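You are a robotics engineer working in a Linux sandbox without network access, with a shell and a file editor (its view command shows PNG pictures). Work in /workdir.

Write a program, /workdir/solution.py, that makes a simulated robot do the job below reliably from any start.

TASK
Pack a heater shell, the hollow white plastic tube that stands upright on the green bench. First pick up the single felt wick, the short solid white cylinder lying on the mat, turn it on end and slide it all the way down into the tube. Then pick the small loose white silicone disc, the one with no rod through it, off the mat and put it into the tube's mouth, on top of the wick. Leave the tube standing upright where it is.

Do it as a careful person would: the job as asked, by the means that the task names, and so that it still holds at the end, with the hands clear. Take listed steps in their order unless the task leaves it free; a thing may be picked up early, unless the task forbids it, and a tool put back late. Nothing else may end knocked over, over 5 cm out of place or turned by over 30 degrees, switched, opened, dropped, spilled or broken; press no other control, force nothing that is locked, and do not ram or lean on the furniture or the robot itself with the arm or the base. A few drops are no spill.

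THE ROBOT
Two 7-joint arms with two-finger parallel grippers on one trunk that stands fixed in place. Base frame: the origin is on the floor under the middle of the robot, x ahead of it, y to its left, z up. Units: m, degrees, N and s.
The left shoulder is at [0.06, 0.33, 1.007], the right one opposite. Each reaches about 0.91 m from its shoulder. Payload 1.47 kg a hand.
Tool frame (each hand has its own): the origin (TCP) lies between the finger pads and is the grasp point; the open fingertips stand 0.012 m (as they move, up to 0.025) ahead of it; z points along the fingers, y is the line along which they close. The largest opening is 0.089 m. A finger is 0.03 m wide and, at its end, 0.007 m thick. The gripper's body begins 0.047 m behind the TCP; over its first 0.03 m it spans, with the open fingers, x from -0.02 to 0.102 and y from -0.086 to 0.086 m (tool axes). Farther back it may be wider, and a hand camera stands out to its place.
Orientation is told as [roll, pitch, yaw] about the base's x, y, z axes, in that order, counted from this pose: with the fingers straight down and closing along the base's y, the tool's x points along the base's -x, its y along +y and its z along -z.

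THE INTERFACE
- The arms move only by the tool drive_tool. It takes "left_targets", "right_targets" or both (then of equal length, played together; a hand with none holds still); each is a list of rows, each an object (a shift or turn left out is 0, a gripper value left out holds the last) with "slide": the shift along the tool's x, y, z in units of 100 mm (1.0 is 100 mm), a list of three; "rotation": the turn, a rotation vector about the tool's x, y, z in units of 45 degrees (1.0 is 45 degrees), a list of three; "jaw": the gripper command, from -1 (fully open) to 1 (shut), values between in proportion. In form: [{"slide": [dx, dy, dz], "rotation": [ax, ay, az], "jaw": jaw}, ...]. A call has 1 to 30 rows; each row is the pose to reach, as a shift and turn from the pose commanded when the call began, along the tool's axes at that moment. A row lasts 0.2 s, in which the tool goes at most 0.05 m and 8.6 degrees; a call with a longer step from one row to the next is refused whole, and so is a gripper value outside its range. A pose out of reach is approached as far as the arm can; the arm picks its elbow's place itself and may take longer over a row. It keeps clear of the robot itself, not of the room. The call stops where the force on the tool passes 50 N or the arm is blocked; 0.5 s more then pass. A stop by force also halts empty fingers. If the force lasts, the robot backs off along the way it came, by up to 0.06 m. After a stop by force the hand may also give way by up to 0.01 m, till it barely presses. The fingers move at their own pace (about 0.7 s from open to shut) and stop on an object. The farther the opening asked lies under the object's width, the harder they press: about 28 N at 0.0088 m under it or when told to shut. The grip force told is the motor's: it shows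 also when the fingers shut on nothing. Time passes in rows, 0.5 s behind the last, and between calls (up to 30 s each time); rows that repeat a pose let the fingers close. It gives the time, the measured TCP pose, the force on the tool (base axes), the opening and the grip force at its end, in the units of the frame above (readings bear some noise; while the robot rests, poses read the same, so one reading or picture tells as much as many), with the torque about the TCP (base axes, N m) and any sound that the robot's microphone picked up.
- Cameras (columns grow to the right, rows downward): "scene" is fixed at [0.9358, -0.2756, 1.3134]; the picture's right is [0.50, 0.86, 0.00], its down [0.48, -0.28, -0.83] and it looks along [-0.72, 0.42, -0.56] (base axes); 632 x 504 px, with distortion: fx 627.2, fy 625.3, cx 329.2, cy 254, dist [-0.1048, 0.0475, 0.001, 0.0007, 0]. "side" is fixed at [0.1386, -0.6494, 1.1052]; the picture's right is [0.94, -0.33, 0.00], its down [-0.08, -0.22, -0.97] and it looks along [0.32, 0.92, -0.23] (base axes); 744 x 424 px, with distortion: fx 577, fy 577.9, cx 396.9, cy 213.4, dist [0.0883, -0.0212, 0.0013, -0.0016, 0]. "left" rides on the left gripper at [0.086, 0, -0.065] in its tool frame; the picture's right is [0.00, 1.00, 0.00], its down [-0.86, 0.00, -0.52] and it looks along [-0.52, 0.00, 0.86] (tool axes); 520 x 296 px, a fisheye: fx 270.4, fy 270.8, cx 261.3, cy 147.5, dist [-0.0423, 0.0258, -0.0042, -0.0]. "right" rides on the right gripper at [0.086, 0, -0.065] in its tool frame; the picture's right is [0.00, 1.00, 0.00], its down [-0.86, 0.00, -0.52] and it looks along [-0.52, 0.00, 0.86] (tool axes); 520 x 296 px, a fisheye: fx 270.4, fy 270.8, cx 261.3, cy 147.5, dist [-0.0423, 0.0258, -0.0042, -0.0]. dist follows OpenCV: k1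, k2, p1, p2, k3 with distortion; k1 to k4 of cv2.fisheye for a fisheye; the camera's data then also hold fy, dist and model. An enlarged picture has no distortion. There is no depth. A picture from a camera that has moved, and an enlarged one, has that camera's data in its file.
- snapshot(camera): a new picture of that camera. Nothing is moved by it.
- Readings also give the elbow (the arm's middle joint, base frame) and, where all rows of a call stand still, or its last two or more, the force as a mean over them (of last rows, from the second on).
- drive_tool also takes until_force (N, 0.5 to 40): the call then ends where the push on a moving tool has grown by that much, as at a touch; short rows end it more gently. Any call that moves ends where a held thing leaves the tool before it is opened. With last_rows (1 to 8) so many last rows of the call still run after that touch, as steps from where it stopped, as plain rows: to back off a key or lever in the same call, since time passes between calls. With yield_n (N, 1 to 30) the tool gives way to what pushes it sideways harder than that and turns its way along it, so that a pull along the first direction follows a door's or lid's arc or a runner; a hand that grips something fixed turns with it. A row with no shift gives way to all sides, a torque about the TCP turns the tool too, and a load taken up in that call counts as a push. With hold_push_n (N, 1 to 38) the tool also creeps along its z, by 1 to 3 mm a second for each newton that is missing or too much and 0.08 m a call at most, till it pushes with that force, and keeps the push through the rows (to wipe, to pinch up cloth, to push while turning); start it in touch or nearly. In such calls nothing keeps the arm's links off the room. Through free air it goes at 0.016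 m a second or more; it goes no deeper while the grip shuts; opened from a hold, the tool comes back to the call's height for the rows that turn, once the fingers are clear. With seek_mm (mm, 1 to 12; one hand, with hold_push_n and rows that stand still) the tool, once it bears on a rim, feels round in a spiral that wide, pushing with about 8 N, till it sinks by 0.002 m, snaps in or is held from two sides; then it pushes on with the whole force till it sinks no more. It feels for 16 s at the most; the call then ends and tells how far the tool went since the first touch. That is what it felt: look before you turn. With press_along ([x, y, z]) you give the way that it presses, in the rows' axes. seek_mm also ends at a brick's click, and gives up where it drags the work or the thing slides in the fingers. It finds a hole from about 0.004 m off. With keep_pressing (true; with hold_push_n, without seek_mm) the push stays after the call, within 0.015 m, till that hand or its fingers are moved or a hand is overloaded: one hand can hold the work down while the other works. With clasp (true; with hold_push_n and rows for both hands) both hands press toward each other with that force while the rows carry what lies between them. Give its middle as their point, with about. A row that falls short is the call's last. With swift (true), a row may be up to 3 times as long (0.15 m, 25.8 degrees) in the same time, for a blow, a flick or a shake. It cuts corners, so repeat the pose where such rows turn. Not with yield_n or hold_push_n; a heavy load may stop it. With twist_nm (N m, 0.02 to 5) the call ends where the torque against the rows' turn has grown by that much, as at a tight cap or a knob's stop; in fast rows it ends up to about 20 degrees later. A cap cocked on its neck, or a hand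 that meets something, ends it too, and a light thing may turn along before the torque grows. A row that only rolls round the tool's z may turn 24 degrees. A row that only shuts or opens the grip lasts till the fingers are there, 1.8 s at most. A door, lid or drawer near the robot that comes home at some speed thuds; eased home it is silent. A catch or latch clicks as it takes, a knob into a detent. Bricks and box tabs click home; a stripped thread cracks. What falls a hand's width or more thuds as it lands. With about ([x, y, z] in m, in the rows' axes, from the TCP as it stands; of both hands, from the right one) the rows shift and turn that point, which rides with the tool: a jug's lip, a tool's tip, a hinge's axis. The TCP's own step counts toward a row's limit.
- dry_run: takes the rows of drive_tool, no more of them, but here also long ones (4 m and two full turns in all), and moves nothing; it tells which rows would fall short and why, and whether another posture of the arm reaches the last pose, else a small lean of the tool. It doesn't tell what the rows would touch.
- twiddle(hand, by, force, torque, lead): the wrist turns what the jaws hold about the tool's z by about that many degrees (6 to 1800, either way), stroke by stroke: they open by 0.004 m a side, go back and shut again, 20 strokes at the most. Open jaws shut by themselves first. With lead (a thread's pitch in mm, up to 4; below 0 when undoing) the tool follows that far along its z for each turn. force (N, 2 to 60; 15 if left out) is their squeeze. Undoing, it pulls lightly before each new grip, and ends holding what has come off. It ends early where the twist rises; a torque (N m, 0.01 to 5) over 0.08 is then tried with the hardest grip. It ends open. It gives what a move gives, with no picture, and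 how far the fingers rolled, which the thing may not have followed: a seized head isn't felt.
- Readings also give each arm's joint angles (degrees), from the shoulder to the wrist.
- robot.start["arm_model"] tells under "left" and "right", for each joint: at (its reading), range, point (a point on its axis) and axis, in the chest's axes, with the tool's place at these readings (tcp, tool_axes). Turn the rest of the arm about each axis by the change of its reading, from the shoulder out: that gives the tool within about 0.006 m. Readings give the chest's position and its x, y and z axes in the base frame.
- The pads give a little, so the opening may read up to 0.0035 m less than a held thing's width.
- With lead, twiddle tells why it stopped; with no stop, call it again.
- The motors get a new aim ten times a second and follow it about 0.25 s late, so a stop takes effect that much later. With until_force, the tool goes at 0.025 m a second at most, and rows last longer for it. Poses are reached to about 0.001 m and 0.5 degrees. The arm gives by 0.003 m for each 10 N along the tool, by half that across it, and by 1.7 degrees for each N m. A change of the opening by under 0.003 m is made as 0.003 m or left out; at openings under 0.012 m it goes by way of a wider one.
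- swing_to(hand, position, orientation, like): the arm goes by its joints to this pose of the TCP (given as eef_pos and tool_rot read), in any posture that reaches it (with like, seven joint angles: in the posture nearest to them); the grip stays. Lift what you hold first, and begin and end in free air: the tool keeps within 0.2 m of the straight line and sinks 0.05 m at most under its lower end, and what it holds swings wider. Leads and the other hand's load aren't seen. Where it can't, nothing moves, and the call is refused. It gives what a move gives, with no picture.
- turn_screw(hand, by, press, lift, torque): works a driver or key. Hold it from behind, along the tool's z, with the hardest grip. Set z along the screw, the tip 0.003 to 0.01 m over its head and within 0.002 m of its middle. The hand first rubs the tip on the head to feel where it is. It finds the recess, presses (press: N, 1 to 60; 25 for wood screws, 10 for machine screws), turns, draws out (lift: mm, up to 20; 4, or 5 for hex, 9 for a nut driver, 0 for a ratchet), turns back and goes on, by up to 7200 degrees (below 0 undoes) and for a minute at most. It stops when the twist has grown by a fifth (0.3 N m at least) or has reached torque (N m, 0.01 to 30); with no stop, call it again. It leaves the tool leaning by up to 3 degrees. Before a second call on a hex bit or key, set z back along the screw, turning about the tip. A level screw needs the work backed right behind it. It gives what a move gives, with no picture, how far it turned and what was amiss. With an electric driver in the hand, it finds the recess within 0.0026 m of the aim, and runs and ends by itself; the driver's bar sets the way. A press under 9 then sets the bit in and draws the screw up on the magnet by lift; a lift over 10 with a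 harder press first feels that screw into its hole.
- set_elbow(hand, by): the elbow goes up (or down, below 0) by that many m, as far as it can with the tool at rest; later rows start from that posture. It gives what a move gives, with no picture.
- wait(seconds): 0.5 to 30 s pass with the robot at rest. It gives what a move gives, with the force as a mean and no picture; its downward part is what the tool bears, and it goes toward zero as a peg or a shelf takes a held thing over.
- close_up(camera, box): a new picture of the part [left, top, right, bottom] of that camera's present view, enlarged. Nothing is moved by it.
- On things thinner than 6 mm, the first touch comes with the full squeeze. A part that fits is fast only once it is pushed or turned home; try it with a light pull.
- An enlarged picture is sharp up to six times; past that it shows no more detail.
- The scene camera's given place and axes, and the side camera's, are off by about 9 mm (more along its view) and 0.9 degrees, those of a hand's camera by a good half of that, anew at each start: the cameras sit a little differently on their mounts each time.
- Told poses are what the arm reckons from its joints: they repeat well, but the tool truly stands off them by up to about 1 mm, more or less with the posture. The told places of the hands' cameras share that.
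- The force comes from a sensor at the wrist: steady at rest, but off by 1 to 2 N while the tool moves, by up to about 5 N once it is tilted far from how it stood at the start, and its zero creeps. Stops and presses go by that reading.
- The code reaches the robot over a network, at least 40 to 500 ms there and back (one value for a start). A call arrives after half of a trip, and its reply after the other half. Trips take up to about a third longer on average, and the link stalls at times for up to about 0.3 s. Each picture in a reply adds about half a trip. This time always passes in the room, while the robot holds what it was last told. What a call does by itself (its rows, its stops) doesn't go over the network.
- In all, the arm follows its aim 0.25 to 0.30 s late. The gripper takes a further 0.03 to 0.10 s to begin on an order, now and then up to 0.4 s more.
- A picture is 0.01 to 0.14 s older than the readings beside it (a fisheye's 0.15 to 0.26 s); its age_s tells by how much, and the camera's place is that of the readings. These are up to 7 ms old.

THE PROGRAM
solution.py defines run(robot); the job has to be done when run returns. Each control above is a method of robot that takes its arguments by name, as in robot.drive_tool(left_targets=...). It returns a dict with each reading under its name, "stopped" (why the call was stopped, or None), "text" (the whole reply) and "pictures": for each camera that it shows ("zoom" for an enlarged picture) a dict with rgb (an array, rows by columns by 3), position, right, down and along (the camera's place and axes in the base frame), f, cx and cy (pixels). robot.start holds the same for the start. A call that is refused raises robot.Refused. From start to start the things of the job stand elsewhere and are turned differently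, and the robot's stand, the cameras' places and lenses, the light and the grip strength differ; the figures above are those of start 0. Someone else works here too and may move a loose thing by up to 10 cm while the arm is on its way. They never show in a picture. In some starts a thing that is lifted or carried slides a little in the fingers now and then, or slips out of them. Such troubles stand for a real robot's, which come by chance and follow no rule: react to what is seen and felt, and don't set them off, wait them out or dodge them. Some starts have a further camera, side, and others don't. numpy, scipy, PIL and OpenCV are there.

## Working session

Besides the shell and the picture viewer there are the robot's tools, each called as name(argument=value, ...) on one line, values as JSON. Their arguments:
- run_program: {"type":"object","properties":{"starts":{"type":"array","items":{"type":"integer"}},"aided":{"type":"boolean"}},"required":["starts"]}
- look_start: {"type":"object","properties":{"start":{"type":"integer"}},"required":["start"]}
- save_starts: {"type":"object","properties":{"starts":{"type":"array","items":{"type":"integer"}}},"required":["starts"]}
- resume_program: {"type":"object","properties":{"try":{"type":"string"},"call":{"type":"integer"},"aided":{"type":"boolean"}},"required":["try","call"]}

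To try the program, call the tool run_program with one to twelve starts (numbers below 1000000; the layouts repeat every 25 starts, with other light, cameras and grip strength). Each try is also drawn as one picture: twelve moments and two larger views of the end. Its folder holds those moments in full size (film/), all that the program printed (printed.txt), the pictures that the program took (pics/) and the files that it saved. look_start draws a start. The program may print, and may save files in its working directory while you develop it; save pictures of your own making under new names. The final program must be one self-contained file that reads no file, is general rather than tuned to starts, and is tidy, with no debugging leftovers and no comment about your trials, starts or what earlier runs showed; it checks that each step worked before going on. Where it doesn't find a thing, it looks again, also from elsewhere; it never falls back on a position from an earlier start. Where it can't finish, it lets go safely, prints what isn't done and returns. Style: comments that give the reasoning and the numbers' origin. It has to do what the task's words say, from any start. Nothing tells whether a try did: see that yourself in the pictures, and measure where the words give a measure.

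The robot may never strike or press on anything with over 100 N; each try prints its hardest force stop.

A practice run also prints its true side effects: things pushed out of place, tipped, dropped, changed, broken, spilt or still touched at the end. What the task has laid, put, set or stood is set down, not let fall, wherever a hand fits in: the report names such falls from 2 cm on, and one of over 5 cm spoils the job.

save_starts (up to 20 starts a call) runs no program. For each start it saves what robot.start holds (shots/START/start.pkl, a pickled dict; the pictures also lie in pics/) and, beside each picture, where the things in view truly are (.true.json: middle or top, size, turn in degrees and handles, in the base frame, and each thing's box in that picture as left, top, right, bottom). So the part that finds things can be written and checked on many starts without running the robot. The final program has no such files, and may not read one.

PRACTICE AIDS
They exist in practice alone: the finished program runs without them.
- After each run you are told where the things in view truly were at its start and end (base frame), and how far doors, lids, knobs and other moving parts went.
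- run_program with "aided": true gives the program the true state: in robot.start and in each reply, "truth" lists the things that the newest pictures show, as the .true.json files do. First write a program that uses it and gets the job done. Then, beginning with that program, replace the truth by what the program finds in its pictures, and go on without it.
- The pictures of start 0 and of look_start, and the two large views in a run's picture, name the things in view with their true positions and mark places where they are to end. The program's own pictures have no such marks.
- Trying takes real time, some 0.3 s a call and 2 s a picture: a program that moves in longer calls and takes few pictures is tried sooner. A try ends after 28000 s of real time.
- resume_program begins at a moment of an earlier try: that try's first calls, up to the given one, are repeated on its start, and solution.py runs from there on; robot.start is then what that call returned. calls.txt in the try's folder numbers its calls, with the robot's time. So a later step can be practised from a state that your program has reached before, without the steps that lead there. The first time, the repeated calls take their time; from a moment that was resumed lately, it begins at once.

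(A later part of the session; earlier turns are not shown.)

```bash
cd /workdir; cat dev/p2_hand.py; cat dev/build.py
```

```text
# ---------------------------------------------------------------- moving

FULL_OPENING = 0.0889
# The tool axes from which roll, pitch and yaw are counted.
TOOL_DOWN = np.diag([-1.0, 1.0, -1.0])
# At the openings used the fingertips stand 25 mm ahead of the TCP, and a finger is 30 mm wide.
TIP, HALF_FINGER = 25 * MM, 15 * MM
# Fingertips at this height pass over everything on the mat, the 50 mm tube included.
TRAVEL_HEIGHT = 0.10


class Trouble(Exception):
    """A step did not work. The job then looks at how things stand and tries again."""


class Lost(Trouble):
    """A search of the whole bench has not found the part."""


def attitude(azimuth, lean):
    """Tool axes with the camera's side towards this heading; the fingers lean that way from straight down."""
    sin, cos = np.sin(np.radians(lean)), np.cos(np.radians(lean))
    x, z = heading(azimuth) * cos + UP * sin, heading(azimuth) * sin - UP * cos
    return np.c_[x, np.cross(z, x), z]


def placed(place, axes, local=(0, 0, TIP)):
    """The tool pose with these axes that brings a point of the tool to this place."""
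    return Pose(place - axes @ local, axes)


def box(xs, ys, zs):
    return np.array([(x, y, z) for x in xs for y in ys for z in zs], float)


class Hand:
    def __init__(self, robot, name):
        self.robot, self.name, self.readings = robot, name, robot.start
        self.side = 1 if name == "left" else -1
        self.shoulder = np.add(robot.start["chest position"], robot.start["arm_model"][name]["point"][0])
        self.lens = robot.start["pictures"][name]
        axes = Rotation.from_matrix(np.c_[self.lens["right"], self.lens["down"], self.lens["along"]]).as_matrix()
        # The camera's pose on the tool: as told at first, refined by calibration.
        self.mount = self.told_mount = self.tool.inverse() * Pose(self.lens["position"], axes)
        self.calibrated = False
        # Rows count from the commanded pose, which no reading tells, so it is kept track of here.
        self.aim = self.tool
        self.rested = True

    @property
    def tool(self):
        turned = Rotation.from_euler("xyz", self.readings[self.name + "_tool_rot"], degrees=True).as_matrix()
        return Pose(self.readings[self.name + "_eef_pos"], turned @ TOOL_DOWN)

    @property
    def width(self):
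        return self.readings[self.name + "_width"]

    @property
    def squeeze(self):
        return self.readings[self.name + "_finger_force"]

    def holds(self, part):
        """Empty fingers reach the opening asked and press with nothing."""
        return self.squeeze > 1.0 and self.width < 2 * part.radius + 1 * MM

    def outward(self, place):
        return bearing(place - self.shoulder)

    def angles(self, axes):
        """Azimuth and lean of these axes. The wrist cannot roll through the heading back to the shoulder."""
        ahead = -35.0 * self.side
        return np.array([ahead + wrap(bearing(axes[:, 1]) + 90 - ahead), np.degrees(np.arctan2(axes[2, 0], -axes[2, 2]))])

    def spare_reach(self, pose):
        """How much farther (m) the arm could reach than this pose; below zero it is out of reach.

        From the arm model: the wrist's bend lies 0.247 m behind the TCP and 0.076 m off the tool's axis,
        and at most 0.649 m from the shoulder. The wrist rolls 150 degrees either way without nearing its stop."""
        behind = pose.at([0, 0, -0.247]) - self.shoulder
        wrist = behind - 0.076 * unit(behind - pose.axis * (behind @ pose.axis))
        rolled = abs(self.angles(pose.R)[0] - self.outward(pose.p))
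        return 0.649 - np.linalg.norm(wrist) if rolled < 150 else -1.0

    def within_reach(self, pose):
        """The pose, drawn back towards the shoulder if the arm would be nearly stretched there."""
        return pose.moved(heading(self.outward(pose.p)) * 1.2 * np.clip(self.spare_reach(pose) - 15 * MM, -0.15, 0))

    def drive(self, poses, **options):
        """Plays tool poses as rows. Returns why the robot stopped early, or None."""
        self.rested = False
        # Twenty rows turn less than half a turn, so their rotation vectors do not flip.
        for first in range(0, len(poses), 20):
            steps = [self.aim.inverse() * pose for pose in poses[first:first + 20]]
            rows = [{"slide": (s.p / 0.1).tolist(), "rotation": (np.degrees(turn_of(s.R)) / 45).tolist()} for s in steps]
            self.readings = self.robot.drive_tool(**{self.name + "_targets": rows}, **options)
            aim, tool = self.aim * steps[-1], self.tool
            if self.readings["stopped"] or np.linalg.norm(tool.p - aim.p) > 4 * MM:
                self.aim = tool
                return self.readings["stopped"] or "the pose was not reached"
            # The tool lands some 0.35 mm about the commanded pose; a quarter of each miss corrects the bookkeeping.
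            self.aim = aim.moved(0.25 * (tool.p - aim.p), 0.25 * turn_of(tool.R @ aim.R.T))
        return None

    def line(self, start, end, step=0.04):
        """Poses from start to end, at most step and 8 degrees apart (a row allows 0.05 m and 8.6)."""
        a, b = self.angles(start.R), self.angles(end.R)
        roll_a, roll_b = turn_of(attitude(*a).T @ start.R), turn_of(attitude(*b).T @ end.R)
        turning = np.linalg.norm(b - a) + np.degrees(np.linalg.norm(roll_b - roll_a))
        count = int(max(np.linalg.norm(end.p - start.p) / step, turning / 8)) + 1
        return [Pose(start.p + (end.p - start.p) * s, attitude(*(a + (b - a) * s)) @ turn(roll_a + (roll_b - roll_a) * s))
                for s in np.arange(1, count + 1) / count]

    def follow(self, poses):
        stopped = self.drive(poses)
        if stopped:
            raise Trouble(f"the {self.name} arm stopped: {stopped}")

    def go(self, target, step=0.04):
        self.follow(self.line(self.aim, target, step))

    @staticmethod
    def raised(pose):
        return pose.moved(UP * max(BENCH + TRAVEL_HEIGHT - pose.at([0, 0, TIP])[2], 0))

    def travel(self, target):
        """Up, across and down again, so that nothing on the mat is brushed.

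        Leaning far along the forearm's line stretches the wrist flat, where the arm may flip its posture;
        so the tool swivels with little lean."""
        start, end = self.raised(self.aim), self.raised(target)
        stops = [self.aim, start, end, target]
        if abs(self.angles(start.R)[0] - self.angles(end.R)[0]) > 25:
            stops[2:2] = [self.within_reach(placed(pose.at([0, 0, TIP]), attitude(*np.minimum(self.angles(pose.R), [np.inf, 20]))))
                          for pose in (start, end)]
        self.follow([pose for a, b in zip(stops, stops[1:]) for pose in self.line(a, b)])

    def unwind(self):
        """The wrist may start rolled half a turn either way. Its last joint tells which way leads back."""
        roll = -self.side * np.radians(self.readings[self.name + "_joint angles"][6])
        self.follow([self.aim.moved(rotation=UP * roll * share) for share in np.linspace(0.04, 0.4, 10)])

    def straighten(self):
        """Takes up a plain posture, elbow on top and wrist untwisted, high over the near side of the bench."""
        outward = -25.0 * self.side
        home = Pose(self.shoulder + heading(outward) * 0.48, attitude(outward, 0))
        self.travel(home)
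        angles = Rotation.from_matrix(home.R @ TOOL_DOWN).as_euler("xyz", degrees=True)
        self.readings = self.robot.swing_to(hand=self.name, position=home.p.tolist(), orientation=angles.tolist(),
                                            like=[25, 5, 0, 110, 0, 70, 0])
        self.aim, self.rested = self.tool, False

    def park(self):
        self.travel(Pose([0.35, 0.40 * self.side, 1.10], attitude(-20 * self.side, 10)))

    def rest(self):
        """The joints creep for a moment after a move, and a picture is up to 0.26 s old."""
        if not self.rested:
            self.readings, self.rested = self.robot.wait(seconds=0.5), True

    def settle(self, target, tolerance, height_tolerance=np.inf):
        """Comes to within tolerance of the target. The joints stick and ignore steps under a millimetre,
        so after a miss the tool comes down on it anew, rocking in ever smaller swings, which frees them."""
        self.go(target, step=0.01)
        for k in range(6):
            self.rest()
            miss = self.tool.at([0, 0, TIP]) - target.at([0, 0, TIP])
            note("settle", miss * 1000)
            if k == 5 or (np.linalg.norm(miss[:2]) < tolerance and abs(miss[2]) < height_tolerance):
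                break
            swing = 2.5 * MM * heading(bearing(-miss) + 40 * (k % 3 - 1))
            self.follow([target.moved(swing * (-0.7) ** n + UP * 3 * MM * 0.5 ** n) for n in range(8)] + [target])

    def feel(self, target, step=1 * MM):
        """Goes towards the target in short rows. Returns whether it met something on the way.

        3 N is just over the force sensor's error while the tool moves."""
        return bool(self.drive(self.line(self.aim, target, step), until_force=3))

    def open(self, width):
        self.readings = self.robot.drive_tool(**{self.name + "_targets": [{"jaw": 1 - 2 * width / FULL_OPENING}]})

    def snapshot(self):
        self.rest()
        return View(self.robot.snapshot(camera=self.name)["pictures"][self.name], self.tool * self.mount)

    def close_up(self, place, span):
        """An enlarged picture of span (m) about a place; a sixth of the picture's width is as sharp as it gets."""
        self.rest()
        wide = View(self.lens, self.tool * self.mount)
        half = np.clip(0.5 * span * wide.focal[0] / np.linalg.norm(place - wide.pose.p), wide.size[0] / 12, wide.size[1] / 2 - 1)
        middle = np.clip(wide.project(place), half + 0.5, wide.size - half - 0.5)
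        reply = self.robot.close_up(camera=self.name, box=np.r_[middle - half, middle + half].tolist())
        return View(reply["pictures"]["zoom"], wide.pose)

    def fingers(self):
        """The corners of each finger's last 45 mm, where they stand now."""
        inner = self.width / 2
        return [self.tool.at(box((-HALF_FINGER, HALF_FINGER), (sign * inner, sign * (inner + 8 * MM)), (TIP, TIP - 45 * MM)))
                for sign in (1, -1)]
"""build.py [final] [extra.py] [resume=RUN:N]"""
import sys,re,glob
def source(extra=(),resume=None,final=False):
    s=''.join(open(f'/workdir/dev/{p}.py').read() for p in('p1_vision','p2_hand','p3_job'))
    if final:
        return re.sub(r'(?m)^ *note\(.*\n','',s)
    for e in extra: s+='\n\n'+open(e).read()
    return s+f'\nRESUME = {resume or ()}\n'+open('/workdir/dev/p9_tape.py').read()
def folder(run): return sorted(glob.glob(f'/workdir/runs/{run}*'))[-1]
if __name__=='__main__':
    a=sys.argv[1:]; resume=None
    for x in a:
        if x.startswith('resume='):
            r,n=x[7:].split(':'); resume=(folder(r)+'/tape.pkl',int(n))
    s=source([x for x in a if x.endswith('.py')],resume,'final' in a)
    compile(s,'solution.py','exec'); open('/workdir/solution.py','w').write(s); print(len(s.splitlines()),'lines')
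```

```bash
cd /workdir; sed -n 1,270p dev/p3_job.py
```

```text
# ---------------------------------------------------------------- the job

# The finger's corner on the side away from the camera; the grips are laid out from it.
HEEL = np.array([-HALF_FINGER, 0.0, TIP])
# How far under the rim each part's top comes to rest: the bore is 48 mm deep, the wick 36 mm long, the disc 5 mm thick.
SEAT = {WICK: 12 * MM, DISC: 6.6 * MM}
# The opening asked for a grip. It presses the felt with some 5 N and the silicone with 8 N, hundreds of times their weight.
GRIP = {WICK: 11 * MM, DISC: 14 * MM}
# By this much the fingers open wider than a part, to come down round it or to let go of it.
SLACK = 12 * MM
# For each part: so many attempts in all, and so many searches of the whole bench in vain.
ATTEMPTS, SEARCHES = 8, 3


def resting_poses(part, place, fallen):
    """The ways in which a part can rest on the bench there. Unless it has fallen, the loose disc lies flat."""
    foot = np.r_[place[:2], BENCH]
    if part is TUBE:
        return [Pose(foot + UP * TUBE.length)]
    poses = [Pose(foot + UP * part.length / 2)]
    if part is WICK or fallen:
        poses += [lying(foot + UP * part.radius, degrees) for degrees in range(0, 180, 10)]
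    return poses


def level(pose):
    return abs(pose.axis[2]) > np.cos(np.radians(10))


def on_edge(rim):
    """The ways in which the disc can stand or lean on its edge on top of the wick."""
    for tilt in np.radians([35, 50, 65, 78, 90]):
        height = DISC.radius * np.sin(tilt) + DISC.length / 2 * np.cos(tilt)
        for degrees in range(0, 360, 10):
            yield Pose(rim + UP * (height - SEAT[WICK]), turn(heading(degrees) * tilt))


def grips(part, pose):
    """Ways to grip a resting part: (drawback in mm of clearance, tool pose, the part's pose with its upper end as axis)."""
    foot = np.r_[pose.p[:2], BENCH]
    if abs(pose.axis[2]) < 0.5:
        # A lying wick is taken by its last 14 mm, so that 22 mm go into the tube before the fingers reach the rim.
        # The 7 degree lean keeps the wrist off the bench once the wick is on end; the fingers' low corner clears the mat by 1 mm.
        for azimuth in (bearing(pose.axis), bearing(-pose.axis)):
            place = foot + heading(azimuth) * (WICK.length / 2 - 14 * MM) + UP * (2 * HALF_FINGER * np.sin(np.radians(7)) + 1 * MM)
            yield 0.0, placed(place, attitude(azimuth, -7), HEEL), lying(foot + UP * WICK.radius, azimuth)
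        return
    # An upright part is taken near the heel, with the fingers leaning: only the heel comes near the bench
    # or the rim, the camera looks down steeply, and the arm reaches farther.
    # Of the disc only 1 mm stands out under the fingers, so that it is still held after sliding a little.
    back, height = (2.5 * MM, 1 * MM) if part is DISC else (5 * MM, WICK.length - 14 * MM)
    for lean, drawback in ((20, 0.0), (26, 3.0), (33, 8.0)):
        for azimuth in range(0, 360, 10):
            tool = placed(foot - heading(azimuth) * back + UP * height, attitude(azimuth, lean), HEEL)
            yield drawback, tool, Pose(foot + UP * part.length / 2)


def upright_lean(held):
    """The lean of the tool that stands a held part on end."""
    return np.degrees(np.arctan2(held.axis[0], -held.axis[2]))


def over_mouth(hand, part, held, rim, gap, back=0.0):
    """The tool pose that holds a part upright, its lower end gap over the rim, and drawn back from it by back."""
    lean = upright_lean(held)
    # A level tool straight out from the shoulder would stretch the wrist flat, where the arm flips its posture.
    azimuth = hand.outward(rim) + (-55 * hand.side if lean > 45 else 0)
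    axes = attitude(azimuth, lean)
    axes = turn(np.cross(axes @ held.axis, UP)) @ axes
    return placed(rim - heading(azimuth) * back + UP * (gap + part.length / 2), axes, held.p)


class Job:
    def __init__(self, robot):
        self.refused = robot.Refused
        self.hands = [Hand(robot, "right"), Hand(robot, "left")]
        self.hand = None
        # Where each part was last seen at rest; for the tube, the middle of its mouth.
        self.places = {}
        # While a part is held: its pose in the tool frame, and the tool pose that would put it back.
        self.held = self.put_back = None
        # What has been lifted may have fallen since, and so may lie in other ways than at first.
        self.lifted = set()

    # -------- finding

    def use(self, hand):
        """One hand works at a time; the other waits high up beside its shoulder."""
        if not self.hand:
            for each in self.hands:
                each.unwind()
        if hand is not self.hand:
            self.hand = hand
            next(other for other in self.hands if other is not hand).park()
            hand.straighten()

    def overlook(self, place):
        """Puts the camera 0.33 m over a place, which then lies in the part of the picture clear of the fingers."""
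        hand = self.hand
        hand.travel(hand.within_reach(placed(np.r_[place[:2], BENCH + 0.33], attitude(hand.outward(place), 19), hand.mount.p)))

    def measure(self, part, guesses, reach, support=0.8):
        """Fits a resting part to a close-up; gives its pose, or None where the picture does not bear it out.

        Other things, such as a disc on a rod, share up to 0.6 of a part's outline."""
        middle = guesses[0].p - UP * TUBE.length / 2 * (part is TUBE)
        view = self.hand.close_up(middle, max(part.length, 2 * part.radius) + 2 * reach)
        height_doubt = 1 * MM
        if not self.hand.calibrated:
            # Along its view the camera sits some 8 mm off its told place, and now and then three times that.
            height_doubt, sight = 8 * MM, unit(middle - view.pose.p)
            guesses = [guess.moved(sight * off * MM) for guess in guesses for off in (0, -10, 10, -20, 20)]
        fit = Fit(view, part, search(view, part, guesses, reach), None, (10 * MM, 10 * MM, height_doubt), 1.5 if part is TUBE else 5.0)
        note("measure", part.name, fit.pose.p * 1000, fit.pose.axis, fit.support)
        return fit.pose if fit.support > support and abs((fit.pose.p - fit.expected.p)[2]) < 2 * height_doubt + 3 * MM else None

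    def spot(self, part):
        """Looks for a part from where the hand is. Gives its pose or None, and the plan of the bench."""
        plan = Plan(self.hand.snapshot())
        camera = plan.view.pose.p
        sizes = {TUBE: [(TUBE.length, 2 * TUBE.radius)], DISC: [(DISC.length, 2 * DISC.radius)],
                 WICK: [(2 * WICK.radius, WICK.length), (WICK.length, 2 * WICK.radius)]}[part]
        # What lies in the tube's mouth is not to be taken for a part on the mat.
        tried = [self.places[TUBE].p] if part is not TUBE and TUBE in self.places else []
        for misfit, place in sorted((c for size in sizes for c in plan.candidates(*size)), key=lambda c: c[0]):
            if misfit > 1.3 or len(tried) == 6:
                break
            fresh = all(np.linalg.norm(np.cross(unit(place - camera), other - camera)) > 12 * MM for other in tried)
            near = any(hand.spare_reach(placed(place, attitude(hand.outward(place), 33))) > -0.02 for hand in self.hands)
            if fresh and near:
                tried.append(place)
                pose = self.measure(part, resting_poses(part, place, part in self.lifted), 30 * MM if part is TUBE else 15 * MM)
                if pose:
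                    self.places[part] = pose
                    return pose, plan
        return None, plan

    def find(self, part):
        """Looks where the part was last seen, then from lookouts over all of the bench that the hands reach.

        A picture covers some 0.2 m along the arm and 0.7 m across it."""
        hands = sorted(self.hands, key=lambda hand: hand is not self.hand)
        for hand in hands[:1] if self.held else hands:
            self.use(hand)
            last = [self.places[part].p] if part in self.places else []
            for place in last + [hand.shoulder + heading(-25 * hand.side) * distance for distance in (0.66, 0.52, 0.80, 0.38)]:
                self.overlook(place)
                if self.spot(part)[0]:
                    return self.places[part]
        raise Lost(f"the {part.name} is nowhere to be seen")

    def rim(self):
        return (self.places.get(TUBE) or self.find(TUBE)).p

    def calibrate(self):
        """The camera sits some 5 mm off its told place. Seen from five sides the tube has to come out
        in one spot and upright, which gives the camera's true pose on the tool, and the rim's place."""
        hand, seen, step = self.hand, [], np.zeros(6)
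        hand.open(0.06)
        rim = self.places.pop(TUBE).p

        def misfit(x):
            mount = hand.told_mount * Pose(x[:3], turn(x[3:6]))
            errors = [x[:3] / (np.array([4, 4, 10]) * MM), x[3:6] / np.radians(0.6), [(x[8] - BENCH - TUBE.length) / MM]]
            for tool, local in seen:
                camera = tool * mount
                # The rim is seen to 0.1 mm across the line of sight and 0.4 mm along it; the axis shows only at a slant.
                slant = np.linalg.norm(np.cross(unit(local.p), local.axis))
                errors += [(camera.at(local.p) - x[6:]) @ camera.R / (np.array([0.1, 0.1, 0.4]) * MM),
                           (camera.R @ local.axis)[:2] / np.radians(0.5 if slant > 0.2 else 5.0)]
            return np.concatenate(errors)

        for around, lean, height in ((0, 10, 0.06), (-55, 15, 0.03), (100, 10, 0.03), (55, 15, 0.03), (55, 40, 0.04)):
            pose = placed(np.r_[rim[:2], BENCH + TUBE.length + height], attitude(hand.outward(rim) - around * hand.side, lean))
            if hand.spare_reach(pose) < 5 * MM:
                continue
            hand.go(pose) if seen else hand.travel(pose)
            tube = self.measure(TUBE, [Pose(rim)], 15 * MM)
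            if tube:
                seen.append((hand.tool, (hand.tool * hand.mount).inverse() * tube))
                solved = least_squares(misfit, np.r_[step, tube.p], x_scale=MM)
                step, rim = solved.x[:6], solved.x[6:]
                hand.mount = hand.told_mount * Pose(step[:3], turn(step[3:]))
        if len(seen) < 3 or abs(solved.fun).max() > 6:
            hand.mount = hand.told_mount
            raise Trouble("the views of the tube do not agree")
        note("calibrated", len(seen), step[:3] * 1000, np.degrees(step[3:]), rim * 1000, abs(solved.fun).max())
        hand.calibrated = True
        self.places[TUBE] = Pose(rim)

    def take_up(self, hand):
        """Makes a hand ready for fine work."""
        self.use(hand)
        if not hand.calibrated:
            self.calibrate()
        hand.straighten()

    # -------- picking

    def reachable_grips(self, hand, part, pose):
        """The grips that this hand can take and bring to the tube, as (drawback, tool pose)."""
        for drawback, tool, upright in grips(part, pose):
            over = over_mouth(hand, part, tool.inverse() * upright, self.places[TUBE].p, 20 * MM)
            spare = min(hand.spare_reach(p) for p in (tool, tool.moved(UP * TRAVEL_HEIGHT), over))
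            if spare > 8 * MM:
                swivel = abs(hand.angles(tool.R)[0] - hand.outward(tool.p))
                yield drawback + 0.03 * swivel + 0.3 * max(30 - spare / MM, 0), tool

    def roomiest_grip(self, part, pose, plan, opening):
        """The grip whose low parts keep farthest from everything else; the tube, which tips easily, counts most."""
        cells = Plan.place(np.stack(np.indices(Plan.SHAPE), -1))
        # What is not mat counts as a thing as high as the tube, bar specks, and the part itself with its blur.
        own = np.linalg.norm((cells - pose.p)[..., :2], axis=-1) < max(part.length / 2, part.radius) + 10 * MM
        taken = cv2.morphologyEx((~plan.mat & ~own).astype(np.uint8), cv2.MORPH_OPEN, np.ones((4, 4), np.uint8))
        room = (cv2.distanceTransform(1 - taken, cv2.DIST_L2, 5) - cv2.distanceTransform(taken, cv2.DIST_L2, 5)) * Plan.CELL
        # The fingertips, the knuckles above them, and the camera.
        half = opening / 2
        points = np.concatenate([box((-HALF_FINGER, 0, HALF_FINGER), (-half - out, -half, half, half + out), (z,))
                                 for out, z in ((8 * MM, TIP), (16 * MM, 0.005), (28 * MM, -0.02))]
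                                + [box((0.06, 0.08, 0.102), (-0.02, 0, 0.02), (-0.047,))])

        def cost(option):
            drawback, tool = option
            spots = tool.at(points)
            above = spots[:, 2] - BENCH - TUBE.length - 3 * MM
            to_tube = np.linalg.norm((spots - self.places[TUBE].p)[:, :2], axis=1) - TUBE.radius
            others, tube = (np.maximum(gap, above).min() / MM for gap in (room[Plan.cell(spots)], to_tube))
            return drawback - min(others, 15) - 3 * min(tube, 15)

        options = list(self.reachable_grips(self.hand, part, pose))
        if not options:
            raise Trouble(f"the {part.name} has been moved out of this hand's reach")
        note("grip", self.hand.name, self.hand.angles(min(options, key=cost)[1].R), 60 + cost(min(options, key=cost)))
        return min(options, key=cost)[1]

    def grip_anew(self, part, tool, reach, support):
        """Measures the part once more. Gives the grip that is most like tool, and the part's pose."""
        seen = self.measure(part, [self.places[part]], reach, support)
        if not seen:
            raise Trouble(f"the {part.name} has been moved")
        self.places[part] = seen
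        return min(grips(part, seen), key=lambda grip: np.linalg.norm(grip[1].R - tool.R))[1:]

    def feel_bench(self, tool):
        """Touches the bench beside the part; gives its height over BENCH, as this arm reckons it here."""
        hand = self.hand
        gap = tool.at([HEEL * [-1, 1, 1], HEEL])[:, 2].min() - BENCH
        if gap > 5 * MM:
            return 0.0
        if hand.feel(tool.moved(UP * 8 * MM), step=5 * MM) or not hand.feel(tool.moved(-UP * (gap + 4 * MM))):
            raise Trouble("the fingers did not come down on the bench")
        hand.rest()
        floor = hand.tool.p[2] - tool.p[2] + gap
        note("floor", floor * 1000)
        if floor > 4 * MM:
            raise Trouble("the fingers came down on something")
        return floor

    def pick(self, part, pose):
        # The right hand does the work, unless it would have to stretch and lean where the left would not.
        choices = [(drawback + 8 * (hand.name == "left"), hand) for hand in self.hands
                   for drawback, _ in self.reachable_grips(hand, part, pose)]
        if not choices:
            raise Trouble(f"the {part.name} is out of reach")
        hand = min(choices, key=lambda choice: choice[0])[1]
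        self.take_up(hand)
        self.overlook(pose.p)
        pose, plan = self.spot(part)
```

```bash
cd /workdir; sed -n 271,510p dev/p3_job.py; cat dev/p9_tape.py; cat dev/x3.py
```

```text
        if not pose or (part is DISC and not level(pose)):
            raise Trouble(f"the {part.name} has been moved")
        opening = 2 * part.radius + SLACK
        tool = self.roomiest_grip(part, pose, plan, opening)
        hand.open(opening)
        # It may have been moved meanwhile, so it is measured again from just above, and once more between
        # the fingers, where their shadow swallows some of its outline.
        hand.travel(tool.moved(UP * 0.035))
        tool, _ = self.grip_anew(part, tool, 12 * MM, 0.8)
        floor = UP * self.feel_bench(tool)
        hand.go(tool.moved(floor + UP * 3 * MM))
        tool, pose = self.grip_anew(part, tool, 5 * MM, 0.55)
        # The camera's height on the tool is the least certain part of its calibration; the touch has settled it.
        misjudged = (pose.p + floor - self.places[part].p) * UP
        note("misjudged", misjudged * 1000)
        hand.mount = hand.mount.moved(misjudged @ hand.tool.R)
        self.places[TUBE] = self.places[TUBE].moved(misjudged)
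        hand.settle(tool.moved(floor), 0.7 * MM, 0.35 * MM)
        hand.open(GRIP[part])
        note("gripped", hand.width * 1000, hand.squeeze)
        if not hand.holds(part):
            raise Trouble(f"the fingers missed the {part.name}")
        # The fingers centre the part between them and square it up.
        held = hand.tool.inverse() * pose.moved(floor)
        self.held = Pose(held.p * [1, 0, 1], turn(np.cross(held.axis, unit(held.axis * [1, 0, 1]))) @ held.R)
        self.put_back = hand.aim
        self.lifted.add(part)
        note("held", self.held.p * 1000, upright_lean(self.held))
        hand.follow(hand.line(hand.aim, hand.aim.moved(UP * 0.02), step=0.01))

    def see_held(self, part):
        """Measures how the part sits in the fingers now. It can slide along them and turn about their closing line."""
        hand = self.hand
        hand.rest()
        if not hand.holds(part):
            raise Trouble(f"the {part.name} has slipped out")
        expected, across = hand.tool * self.held, hand.tool.R[:, 1]
        view = hand.close_up(expected.p, max(part.length, 2 * part.radius) + 16 * MM).hide(*hand.fingers())
        view.lowest = self.rim()[2] - 2.5 * MM
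        share = min(1.0, hand.width / (2 * part.radius))
        guesses = [squashed(expected.moved(rotation=across * np.radians(a)), across, share) for a in (0, -7, 7, -14, 14)]
        start = squashed(search(view, part, guesses, 7 * MM, level=False), across, 1 / share)
        fit = Fit(view, part, start, expected, (3 * MM,) * 3, 8.0, pinch=(across, share))
        note("in hand", (hand.tool.inverse() * fit.pose).p * 1000, upright_lean(hand.tool.inverse() * fit.pose), fit.support, fit.share, fit.swell)
        if fit.support < 0.5:
            raise Trouble(f"it does not show how the {part.name} sits in the fingers")
        self.held = hand.tool.inverse() * fit.pose
        # Beyond level, the wrist would come down on the bench.
        if not 0 < upright_lean(self.held) < 89:
            raise Trouble(f"the {part.name} has turned too far in the fingers")

    # -------- inserting

    def lower_end(self, part):
        """The height of the highest point on the held part's lower face."""
        return (self.hand.tool * self.held).at(part.rings[0])[:, 2].max()

    def off_centre(self):
        return np.linalg.norm(((self.hand.tool * self.held).p - self.rim())[:2])

    def see_rim(self, part, reach, support=0.6):
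        """Measures the tube's mouth past the fingers and the held part. Returns whether the tube is there."""
        hand, rim = self.hand, self.places[TUBE]
        view = hand.close_up(rim.p - UP * 0.015, 0.055 + reach).hide(*hand.fingers(), (hand.tool * self.held).at(part.corners))
        height_doubt = min(reach / 5, 1 * MM)
        start = search(view, TUBE, [rim.moved(UP * rise * height_doubt) for rise in (0, -1.5, 1.5)], reach)
        fit = Fit(view, TUBE, start, rim, (reach, reach, height_doubt), 1.0)
        note("rim", (fit.pose.p - rim.p) * 1000, fit.support, "part at", ((hand.tool * self.held).p - fit.pose.p - UP * part.length / 2) * 1000)
        if fit.support > support:
            self.places[TUBE] = Pose(fit.pose.p)
        return fit.support > support

    def insert(self, part):
        hand = self.hand

        def over(gap, back=0.0):
            return over_mouth(hand, part, self.held, self.places[TUBE].p, gap, back)

        # From some way back the tube and the part both show whole, against the mat.
        for last_try in (False, False, True):
            hand.travel(over(0.018, 0.10 if upright_lean(self.held) > 45 else 0.05))
            self.see_held(part)
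            if self.see_rim(part, 15 * MM):
                break
            if last_try:
                raise Trouble("the tube does not show from the hand")
            self.find(TUBE)
        hand.go(over(0.018))
        for _ in range(6):
            # Part and rim are measured from one pose, so that the errors of arm and camera drop out.
            hand.go(over(0.012))
            self.see_held(part)
            if not self.see_rim(part, 4 * MM):
                raise Trouble("the tube's mouth does not show")
            # The bore leaves 0.6 mm all round.
            for _ in range(3):
                hand.settle(over(0.003), 0.35 * MM)
                self.see_held(part)
                if self.off_centre() < 0.5 * MM:
                    break
            free = np.concatenate(hand.fingers())[:, 2].min() - self.lower_end(part)
            if free < 0.2 * MM:
                raise Trouble(f"too little of the {part.name} stands out of the fingers")
            # Down until the fingers nearly meet the rim. If the part catches on the rim instead, that is felt,
            # or else it slides or tips in the fingers, which is seen.
            touched = hand.feel(over(-0.95 * free))
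            self.see_held(part)
            entered = self.rim()[2] - self.lower_end(part)
            # Heights are seen to half a millimetre only, so a shallow entry counts only if the part is seen centred.
            # By now the part hides most of the rim, and the hand shades the rest.
            shallow = entered < 1 * MM
            if shallow:
                self.see_rim(part, 1.5 * MM, 0.35)
            note("entered", entered * 1000, "of", free * 1000, touched, "off", self.off_centre() * 1000, np.array(hand.readings[hand.name + "_contact_force"]))
            if entered > 0.3 * free and not (shallow and self.off_centre() > 0.5 * MM):
                hand.open(2 * part.radius + 8 * MM)
                self.held = None
                hand.go(hand.aim.moved(UP * 0.03), step=0.01)
                return
        raise Trouble(f"the {part.name} does not go in")

    def look_in(self, part):
        """Looks into the mouth at a slant, from up to three sides. Gives the part's pose where it lies level
        at its proper depth, or where the disc stands on its edge; else None."""
        askew = []
        for around in (55, 0, -55, 55):
            rim, hand = self.rim(), self.hand
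            hand.open(0.06)
            hand.travel(hand.within_reach(placed(rim + UP * 0.05, attitude(hand.outward(rim) - around * hand.side, 8))))
            tube = self.measure(TUBE, [Pose(rim)], 10 * MM)
            if not tube:
                self.find(TUBE)
                continue
            self.places[TUBE] = Pose(tube.p)
            view = hand.close_up(tube.p, 0.03).hide(tube.at(TUBE.rings[2]), outside=True)
            expected = Pose(tube.p - UP * (SEAT[part] + part.length / 2))
            # The wick's edge is dim down there. The disc's is clear, and must be: the bare wick shares up to 0.7 of it.
            shape, support = (SUNK_WICK, 0.6) if part is WICK else (DISC, 0.8)
            fit = Fit(view, shape, search(view, shape, [expected], 1 * MM), expected, (0.5 * MM, 0.5 * MM, 2 * MM), 3.0)
            note("seated", part.name, (fit.pose.p - expected.p) * 1000, angle_between(fit.pose.axis, UP), fit.support)
            if fit.support > support and np.linalg.norm(fit.pose.p - expected.p) < 2 * MM and level(fit.pose):
                return fit.pose
            if part is DISC:
                askew.append(Fit(view, DISC, search(view, DISC, list(on_edge(tube.p)), 1.5 * MM), None, (MM, MM, 0.5 * MM), 10.0))
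                note("askew", (askew[-1].pose.p - tube.p) * 1000, angle_between(askew[-1].pose.axis, UP), bearing(askew[-1].pose.axis), askew[-1].support)
        best = max(askew, key=lambda fit: fit.support, default=None)
        return best.pose if best and best.support > 0.75 and not level(best.pose) else None

    def lay_flat(self, disc):
        """Deals with a disc that has fallen on its edge: the fingers straddle its top, and one strokes it over.

        In the bore a stroke would only tip the light tube along. There the disc is first taken by the 5 mm
        of its faces that stand over the rim, and set down where the wick lay."""
        in_tube = disc.p[2] > BENCH + TUBE.length / 2

        def straddle(azimuth):
            height = self.rim()[2] + 0.8 * MM if in_tube else BENCH + 12 * MM
            return placed(np.r_[disc.p[:2], height] - heading(azimuth) * 1 * MM, attitude(azimuth, 20), HEEL)

        def drawback(choice):
            hand, azimuth = choice
            cramped = hand.spare_reach(straddle(azimuth)) < 15 * MM
            return cramped, hand is not self.hand, abs(wrap(azimuth - hand.outward(disc.p)))

        away = bearing(disc.axis if disc.axis @ (disc.p - self.rim()) > 0 else -disc.axis)
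        hand, azimuth = min(((hand, away + side) for hand in self.hands for side in (90, -90)), key=drawback)
        note("lay flat", hand.name, away, azimuth, disc.p * 1000, disc.axis)
        self.take_up(hand)
        hand.open(2 * DISC.radius + SLACK)
        hand.travel(straddle(azimuth).moved(UP * 0.04))
        hand.settle(straddle(azimuth), 1 * MM, 0.4 * MM)
        if in_tube:
            hand.open(DISC.length - 3 * MM)
            note("by its faces", hand.width * 1000, hand.squeeze)
            if not hand.holds(DISC):
                hand.open(2 * DISC.radius + SLACK)
                raise Trouble("the fingers missed the disc in the tube")
            foot = np.r_[self.places[WICK].p[:2], BENCH]
            self.held, self.places[DISC] = hand.tool.inverse() * disc, Pose(foot)
            self.put_back = hand.aim.moved(foot - (self.rim() - UP * SEAT[WICK]))
            hand.go(hand.aim.moved(UP * 0.02), step=4 * MM)
            self.set_down(DISC)
        # The open finger stands 12 mm off the disc's face; 3 mm more take it past its point of balance.
        hand.feel(hand.aim.moved(heading(away) * 0.022 + UP * 1 * MM), step=2 * MM)

    # -------- putting it together

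    def set_down(self, part):
        """Sets what is still held down on the mat, and lets go of it."""
        hand = self.hand
        if self.held and hand.holds(part):
            hand.travel(self.put_back.moved(UP * 0.02))
            hand.feel(self.put_back.moved(-UP * 2 * MM), step=2 * MM)
            hand.open(2 * part.radius + SLACK)
        self.held = None

    def pack(self, part):
        """Puts one part into the tube. Returns whether it was then seen in its place."""
        searches = 0
        for attempts_left in range(ATTEMPTS, -1, -1):
            try:
                if self.hand:
                    self.set_down(part)
                    self.hand.go(self.hand.raised(self.hand.aim))
                # Also after a mishap: a part that has slipped out over the mouth may well have gone in.
                inside = part in self.lifted and self.look_in(part)
                if inside and level(inside):
                    return True
                if not attempts_left or searches == SEARCHES:
                    break
                self.rim()
                pose = inside or self.find(part)
                if part is DISC and not level(pose):
                    self.lay_flat(pose)
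                else:
                    self.pick(part, pose)
                    self.insert(part)
            except (Trouble, self.refused) as trouble:
                print(f"While packing the {part.name}: {trouble}")
                searches += isinstance(trouble, Lost)
        return False


def run(robot):
    job = Job(robot)
    if not job.pack(WICK):
        print("Not done: the wick is not seen at the bottom of the tube, so the disc is left where it lies.")
    elif not job.pack(DISC):
        print("Not done: the wick is in the tube, but the disc is not seen lying on it.")
    else:
        print("Done: the wick is at the bottom of the tube and the disc lies on it.")
    try:
        if job.hand:
            job.hand.park()
    except (Trouble, robot.Refused) as trouble:
        print(f"The hand is not parked: {trouble}")


# ---------------------------------------------------------------- development only
import pickle as _pickle, traceback as _traceback


def _pack(reply):
    reply = dict(reply)
    if reply.get("pictures"):
        reply["pictures"] = {k: dict(p, rgb=cv2.imencode(".png", np.asarray(p["rgb"]))[1]) for k, p in reply["pictures"].items()}
    return reply


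def _unpack(reply):
    reply = dict(reply)
    if reply.get("pictures"):
        reply["pictures"] = {k: dict(p, rgb=cv2.imdecode(p["rgb"], 1)) for k, p in reply["pictures"].items()}
    return reply


class TapeEnd(BaseException):
    pass


class Tape:
    """Records every reply; feeds the first `count` replies of an earlier tape back before going live."""

    def __init__(self, robot, path=None, count=0):
        self.live, self.count, self.n = robot, count, 0
        self.old = _pickle.load(open(path, "rb")) if path else None
        self.start = _unpack(self.old[0][2]) if path else robot.start
        self.tape = [("start", {}, _pack(self.start))]
        self.Refused = robot.Refused if robot else RuntimeError

    def __getattr__(self, name):
        def call(**kw):
            self.n += 1
            if self.n <= self.count and self.n < len(self.old):
                if self.old[self.n][0] != name:
                    print("TAPE DIVERGES at", self.n, name, self.old[self.n][0])
                    raise TapeEnd()
                self.tape.append(self.old[self.n])
                self.last = _unpack(self.old[self.n][2])
                return self.last
            if self.live is None:
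                raise TapeEnd()
            self.last = getattr(self.live, name)(**kw)
            self.tape.append((name, kw, _pack(self.last)))
            return self.last
        return call


TAPE = None
QUIET = False


def note(*words):
    if TAPE.live is None or TAPE.n >= TAPE.count:
        LOG.append(" ".join(str(x) for x in [f"[{TAPE.n}]"] + [np.round(w, 2).tolist() if isinstance(w, (np.ndarray, float, np.floating)) else w for w in words]))
        if TAPE.live is None:
            _print(LOG[-1])


LOG = []
_print = print


def print(*words):
    LOG.append(f"[{TAPE.n}] >>> " + " ".join(map(str, words)))
    _print(f"[{TAPE.n}]", *words)


_run = run


def run(robot):
    global TAPE
    TAPE = Tape(robot, *RESUME)
    try:
        _run(TAPE)
    finally:
        if robot:
            _pickle.dump(TAPE.tape, open("tape.pkl", "wb"))
            open("log.txt", "w").write("\n".join(LOG) + "\n")
def run(robot):
    job = Job(robot)
    for h in job.hands:
        h.readings = robot.live.start; h.aim = h.tool
    hand = job.hand = job.hands[0]
    hand.mount = hand.told_mount * Pose(np.array([3.08, -5.28, 4.97]) * MM, turn(np.radians([0.62, 0.14, -0.63]))); hand.calibrated = True
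    job.places[TUBE] = Pose([0.615, 0.049, 0.8]); job.places[DISC] = Pose([0.543, -0.131, 0.7527]); job.places[WICK] = Pose([0.509, 0.014, 0.7585]); job.lifted = {WICK, DISC}
    print(job.pack(DISC))
    job.hand.park()
```

```bash
cd /workdir; for d in runs/026_*; do echo "== $d  $(tail -1 $d/calls.txt | cut -c1-60)"; grep -E "entered|>>>|seated|askew|calibrated" $d/log.txt; done
```

```text
== runs/026_start100  132 169.6 s drive_tool
[30] calibrated 5 [3.29, 0.77, 4.85] [-0.32, -0.34, 0.7] [579.94, 84.95, 799.98] 1.17
[73] entered 19.95 of 21.33 False off 0.33 [0.9, -0.1, 0.2]
[81] seated wick [-0.03, 0.08, -0.14] 0.87 1.0
[123] entered 1.39 of 1.22 False off 0.61 [0.1, 0.1, 0.7]
[131] seated disc [0.19, 0.41, -0.13] 0.52 1.0
[131] >>> Done: the wick is at the bottom of the tube and the disc lies on it.
== runs/026_start101  137 177.4 s drive_tool
[30] calibrated 5 [-0.98, 2.86, 2.03] [0.26, 0.07, 0.15] [614.83, 49.69, 799.89] 1.3
[73] entered 21.2 of 21.63 False off 0.93 [-0.1, -0.3, 0.1]
[81] seated wick [-0.09, 0.07, -0.37] 1.4 1.0
[128] entered 0.22 of 0.61 False off 0.1 [-0.7, -0.2, 2.2]
[136] seated disc [-0.44, 0.08, 0.04] 0.22 1.0
[136] >>> Done: the wick is at the bottom of the tube and the disc lies on it.
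== runs/026_start113  143 206.8 s drive_tool
[29] calibrated 5 [-1.48, -0.47, -5.35] [-0.05, -0.35, 0.74] [544.72, 50.38, 800.63] 1.23
[39] >>> While packing the wick: the wick has been moved
[83] entered 25.21 of 23.67 False off 0.81 [-2.4, 1.0, 0.2]
[91] seated wick [-0.39, 0.1, 0.17] 0.93 1.0
[134] entered 0.73 of 0.94 False off 0.34 [-0.3, -0.2, 0.0]
[142] seated disc [0.24, 0.19, -0.35] 0.67 1.0
[142] >>> Done: the wick is at the bottom of the tube and the disc lies on it.
== runs/026_start118  131 160.6 s drive_tool
[30] calibrated 5 [0.77, -1.08, 2.88] [0.13, 0.24, 0.04] [615.3, -20.93, 800.29] 0.63
[71] entered 23.57 of 23.7 False off 1.29 [-0.5, -0.8, -0.2]
[79] seated wick [-0.42, 0.21, -0.29] 1.12 0.84
[122] entered 0.67 of 1.04 False off 0.31 [0.5, 0.0, -0.1]
[130] seated disc [0.34, 0.05, -0.14] 0.32 1.0
[130] >>> Done: the wick is at the bottom of the tube and the disc lies on it.
== runs/026_start119  137 186.4 s drive_tool
[30] calibrated 5 [7.01, 3.62, 3.38] [-0.32, 0.8, -1.15] [613.77, 51.35, 801.39] 1.91
[78] entered 15.59 of 22.12 False off 3.87 [0.4, -0.6, -0.8]
[86] seated wick [0.3, -0.07, 0.33] 1.57 1.0
[128] entered 1.74 of 1.56 False off 0.2 [0.1, -0.4, 0.1]
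[136] seated disc [-0.06, 0.45, -0.19] 0.25 1.0
[136] >>> Done: the wick is at the bottom of the tube and the disc lies on it.
== runs/026_start120  169 259.3 s drive_tool
[55] calibrated 5 [1.26, -1.97, -1.03] [0.01, -0.3, -0.12] [580.14, 84.58, 800.04] 0.83
[92] entered 20.05 of 21.62 False off 0.84 [4.8, 1.5, 0.9]
[100] seated wick [-0.01, 0.12, 0.26] 1.08 1.0
[145] entered 0.53 of 1.15 False off 0.51 [2.0, 0.7, 3.3]
[160] entered 0.46 of 1.16 False off 0.25 [1.8, 0.5, 3.2]
[168] seated disc [0.35, 0.04, 0.31] 0.06 1.0
[168] >>> Done: the wick is at the bottom of the tube and the disc lies on it.
== runs/026_start122  133 194.7 s drive_tool
[30] calibrated 5 [-2.84, -0.24, 0.59] [-0.08, -0.15, -0.0] [579.25, 14.23, 799.86] 0.95
[69] entered 20.49 of 21.06 False off 1.1 [0.7, 2.6, 1.1]
[77] seated wick [0.04, -0.31, 0.55] 0.14 1.0
[124] entered 0.29 of 0.69 False off 0.45 [-0.3, -0.1, 0.0]
[132] seated disc [0.43, -0.41, -0.38] 0.79 1.0
[132] >>> Done: the wick is at the bottom of the tube and the disc lies on it.
== runs/026_start123  130 171.0 s drive_tool
[30] calibrated 5 [0.09, 1.65, -9.43] [0.44, -0.27, 0.02] [579.33, 14.83, 801.36] 1.36
[69] entered 22.68 of 23.71 False off 0.18 [-1.7, 0.8, -1.0]
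[77] seated wick [-0.32, 0.16, -0.06] 1.02 0.84
[121] entered 3.06 of 3.72 False off 0.26 [-0.1, 1.0, 0.4]
[129] seated disc [-0.02, -0.21, 0.32] 0.42 1.0
[129] >>> Done: the wick is at the bottom of the tube and the disc lies on it.
== runs/026_start124  122 166.8 s drive_tool
[27] calibrated 4 [3.33, 0.5, -1.98] [0.05, -0.11, 0.19] [650.34, 84.23, 800.81] 0.83
[64] entered 18.44 of 21.32 False off 1.53 [-0.8, -1.3, 0.9]
[72] seated wick [-0.12, 0.24, -0.13] 2.0 1.0
[113] entered 0.53 of 1.14 False off 0.14 [-0.2, 0.2, 0.6]
[121] seated disc [0.2, 0.04, 0.41] 0.24 1.0
[121] >>> Done: the wick is at the bottom of the tube and the disc lies on it.
== runs/026_start136  130 182.5 s drive_tool
[30] calibrated 5 [2.93, -2.5, 3.04] [-0.08, 0.12, -0.25] [615.24, 49.88, 800.0] 2.0
[67] entered 20.49 of 23.04 False off 0.33 [-0.7, 0.1, 0.3]
[75] seated wick [0.32, 0.19, 0.11] 1.44 1.0
[121] entered 3.38 of 2.72 False off 0.53 [0.0, 0.3, 0.2]
[129] seated disc [-0.25, -0.3, -0.21] 0.54 1.0
[129] >>> Done: the wick is at the bottom of the tube and the disc lies on it.
== runs/026_start142  166 203.2 s drive_tool
[28] calibrated 4 [-0.38, -0.81, -4.08] [0.54, -0.67, 0.56] [614.9, 119.92, 800.67] 1.12
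[69] entered -1.11 of 21.92 True off 0.39 [1.1, -1.3, 1.1]
[82] entered 21.28 of 21.76 False off 1.26 [1.0, -1.3, 0.6]
[90] seated wick [-0.44, -0.13, 0.32] 0.93 1.0
[121] calibrated 5 [1.46, 1.83, -8.93] [-0.11, -0.11, -0.0] [614.6, 121.71, 799.88] 1.54
[157] entered 0.43 of 1.35 False off 0.09 [0.0, 0.3, 0.4]
[165] seated disc [0.4, 0.06, 0.01] 0.38 1.0
[165] >>> Done: the wick is at the bottom of the tube and the disc lies on it.
== runs/026_start163  153 203.2 s drive_tool
[29] calibrated 5 [4.29, 1.24, -5.11] [0.02, -0.18, -0.94] [543.92, 49.19, 801.47] 1.57
[66] entered 15.84 of 21.03 False off 2.94 [-0.3, 0.2, -0.3]
[74] seated wick [0.21, -0.08, -0.03] 1.84 1.0
[133] entered 0.13 of 0.92 False off 0.21 [0.0, 0.1, -0.1]
[144] entered 0.46 of 0.99 False off 0.26 [-0.1, 0.2, -0.1]
[152] seated disc [-0.34, 0.37, 0.07] 0.13 1.0
[152] >>> Done: the wick is at the bottom of the tube and the disc lies on it.
```

```bash
cd /workdir; ls runs/026_start113 runs/026_start113/film; cat runs/026_start113/log.txt | head -40; cat runs/026_start113/printed.txt
```

```text
runs/026_start113:
calls.txt
film
film.png
log.txt
pics
printed.txt
solution.py
tape.pkl

runs/026_start113/film:
00_0s.png
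01_19s.png
02_31s.png
03_50s.png
04_67s.png
05_83s.png
06_95s.png
07_116s.png
08_140s.png
09_165s.png
10_184s.png
11_207s.png
[9] measure tube [545.7, 46.58, 794.08] [-0.01, 0.0, 1.0] 0.94
[13] measure wick [656.23, -136.81, 739.71] [-0.01, 0.21, 0.98] 0.96
[17] measure tube [544.54, 46.99, 795.89] [-0.01, 0.0, 1.0] 1.0
[20] measure tube [542.75, 48.53, 799.53] [0.0, 0.0, 1.0] 1.0
[23] measure tube [545.14, 50.31, 799.8] [-0.0, -0.0, 1.0] 1.0
[26] measure tube [544.74, 50.55, 800.47] [-0.01, -0.0, 1.0] 1.0
[29] measure tube [544.91, 50.19, 801.11] [0.01, -0.01, 1.0] 1.0
[29] calibrated 5 [-1.48, -0.47, -5.35] [-0.05, -0.35, 0.74] [544.72, 50.38, 800.63] 1.23
[35] measure wick [440.76, 17.86, 755.86] [-0.69, 0.72, 0.06] 0.99
[35] grip right [-46.17, -7.0] 10.09
[39] measure wick [437.04, 16.65, 756.37] [-0.7, 0.71, 0.05] 0.66
[39] >>> While packing the wick: the wick has been moved
[44] measure wick [439.85, 14.62, 758.38] [-0.7, 0.72, -0.01] 1.0
[50] measure wick [439.69, 14.62, 758.25] [-0.7, 0.72, -0.01] 0.99
[50] grip right [-45.73, -7.0] 2.57
[54] measure wick [439.04, 14.84, 759.1] [-0.7, 0.71, -0.01] 1.0
[57] floor 0.66
[60] measure wick [439.18, 14.9, 758.99] [-0.7, 0.71, -0.0] 0.83
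[60] misjudged [0.0, 0.0, 0.18]
[62] settle [-0.08, 0.22, 0.19]
[63] gripped 13.1 5.3
[63] held [-19.07, -0.0, 21.48] 83.1
[68] in hand [-19.51, -0.07, 21.12] 82.91 0.78 0.78 0.71
[69] rim [0.23, -0.38, -0.32] 0.99 part at [5.37, -100.22, 17.87]
[73] in hand [-21.35, -0.26, 20.86] 82.83 0.92 0.77 0.56
[74] rim [-0.77, -0.41, -0.18] 0.95 part at [0.13, 0.57, 10.06]
[76] settle [-0.36, 0.32, 0.2]
[78] settle [-0.16, -0.08, -0.3]
[79] in hand [-21.5, -0.29, 21.02] 82.85 0.9 0.78 0.54
[83] in hand [-24.35, -0.3, 21.93] 82.22 0.84 0.78 0.53
[83] entered 25.21 of 23.67 False off 0.81 [-2.4, 1.0, 0.2]
[90] measure tube [544.84, 50.36, 800.54] [-0.0, -0.0, 1.0] 1.0
[91] seated wick [-0.39, 0.1, 0.17] 0.93 1.0
[96] measure disc [654.45, -132.57, 751.86] [-0.01, -0.0, 1.0] 0.94
[102] measure disc [655.55, -132.02, 752.07] [0.01, 0.02, 1.0] 1.0
[102] grip right [20.0, 20.0] 0.05
[106] measure disc [654.7, -131.25, 753.28] [-0.0, -0.0, 1.0] 0.96
[109] floor 0.58
[112] measure disc [654.5, -131.01, 753.35] [-0.0, 0.0, 1.0] 1.0
[112] misjudged [0.0, 0.0, -0.09]
[39] While packing the wick: the wick has been moved
[142] Done: the wick is at the bottom of the tube and the disc lies on it.
```

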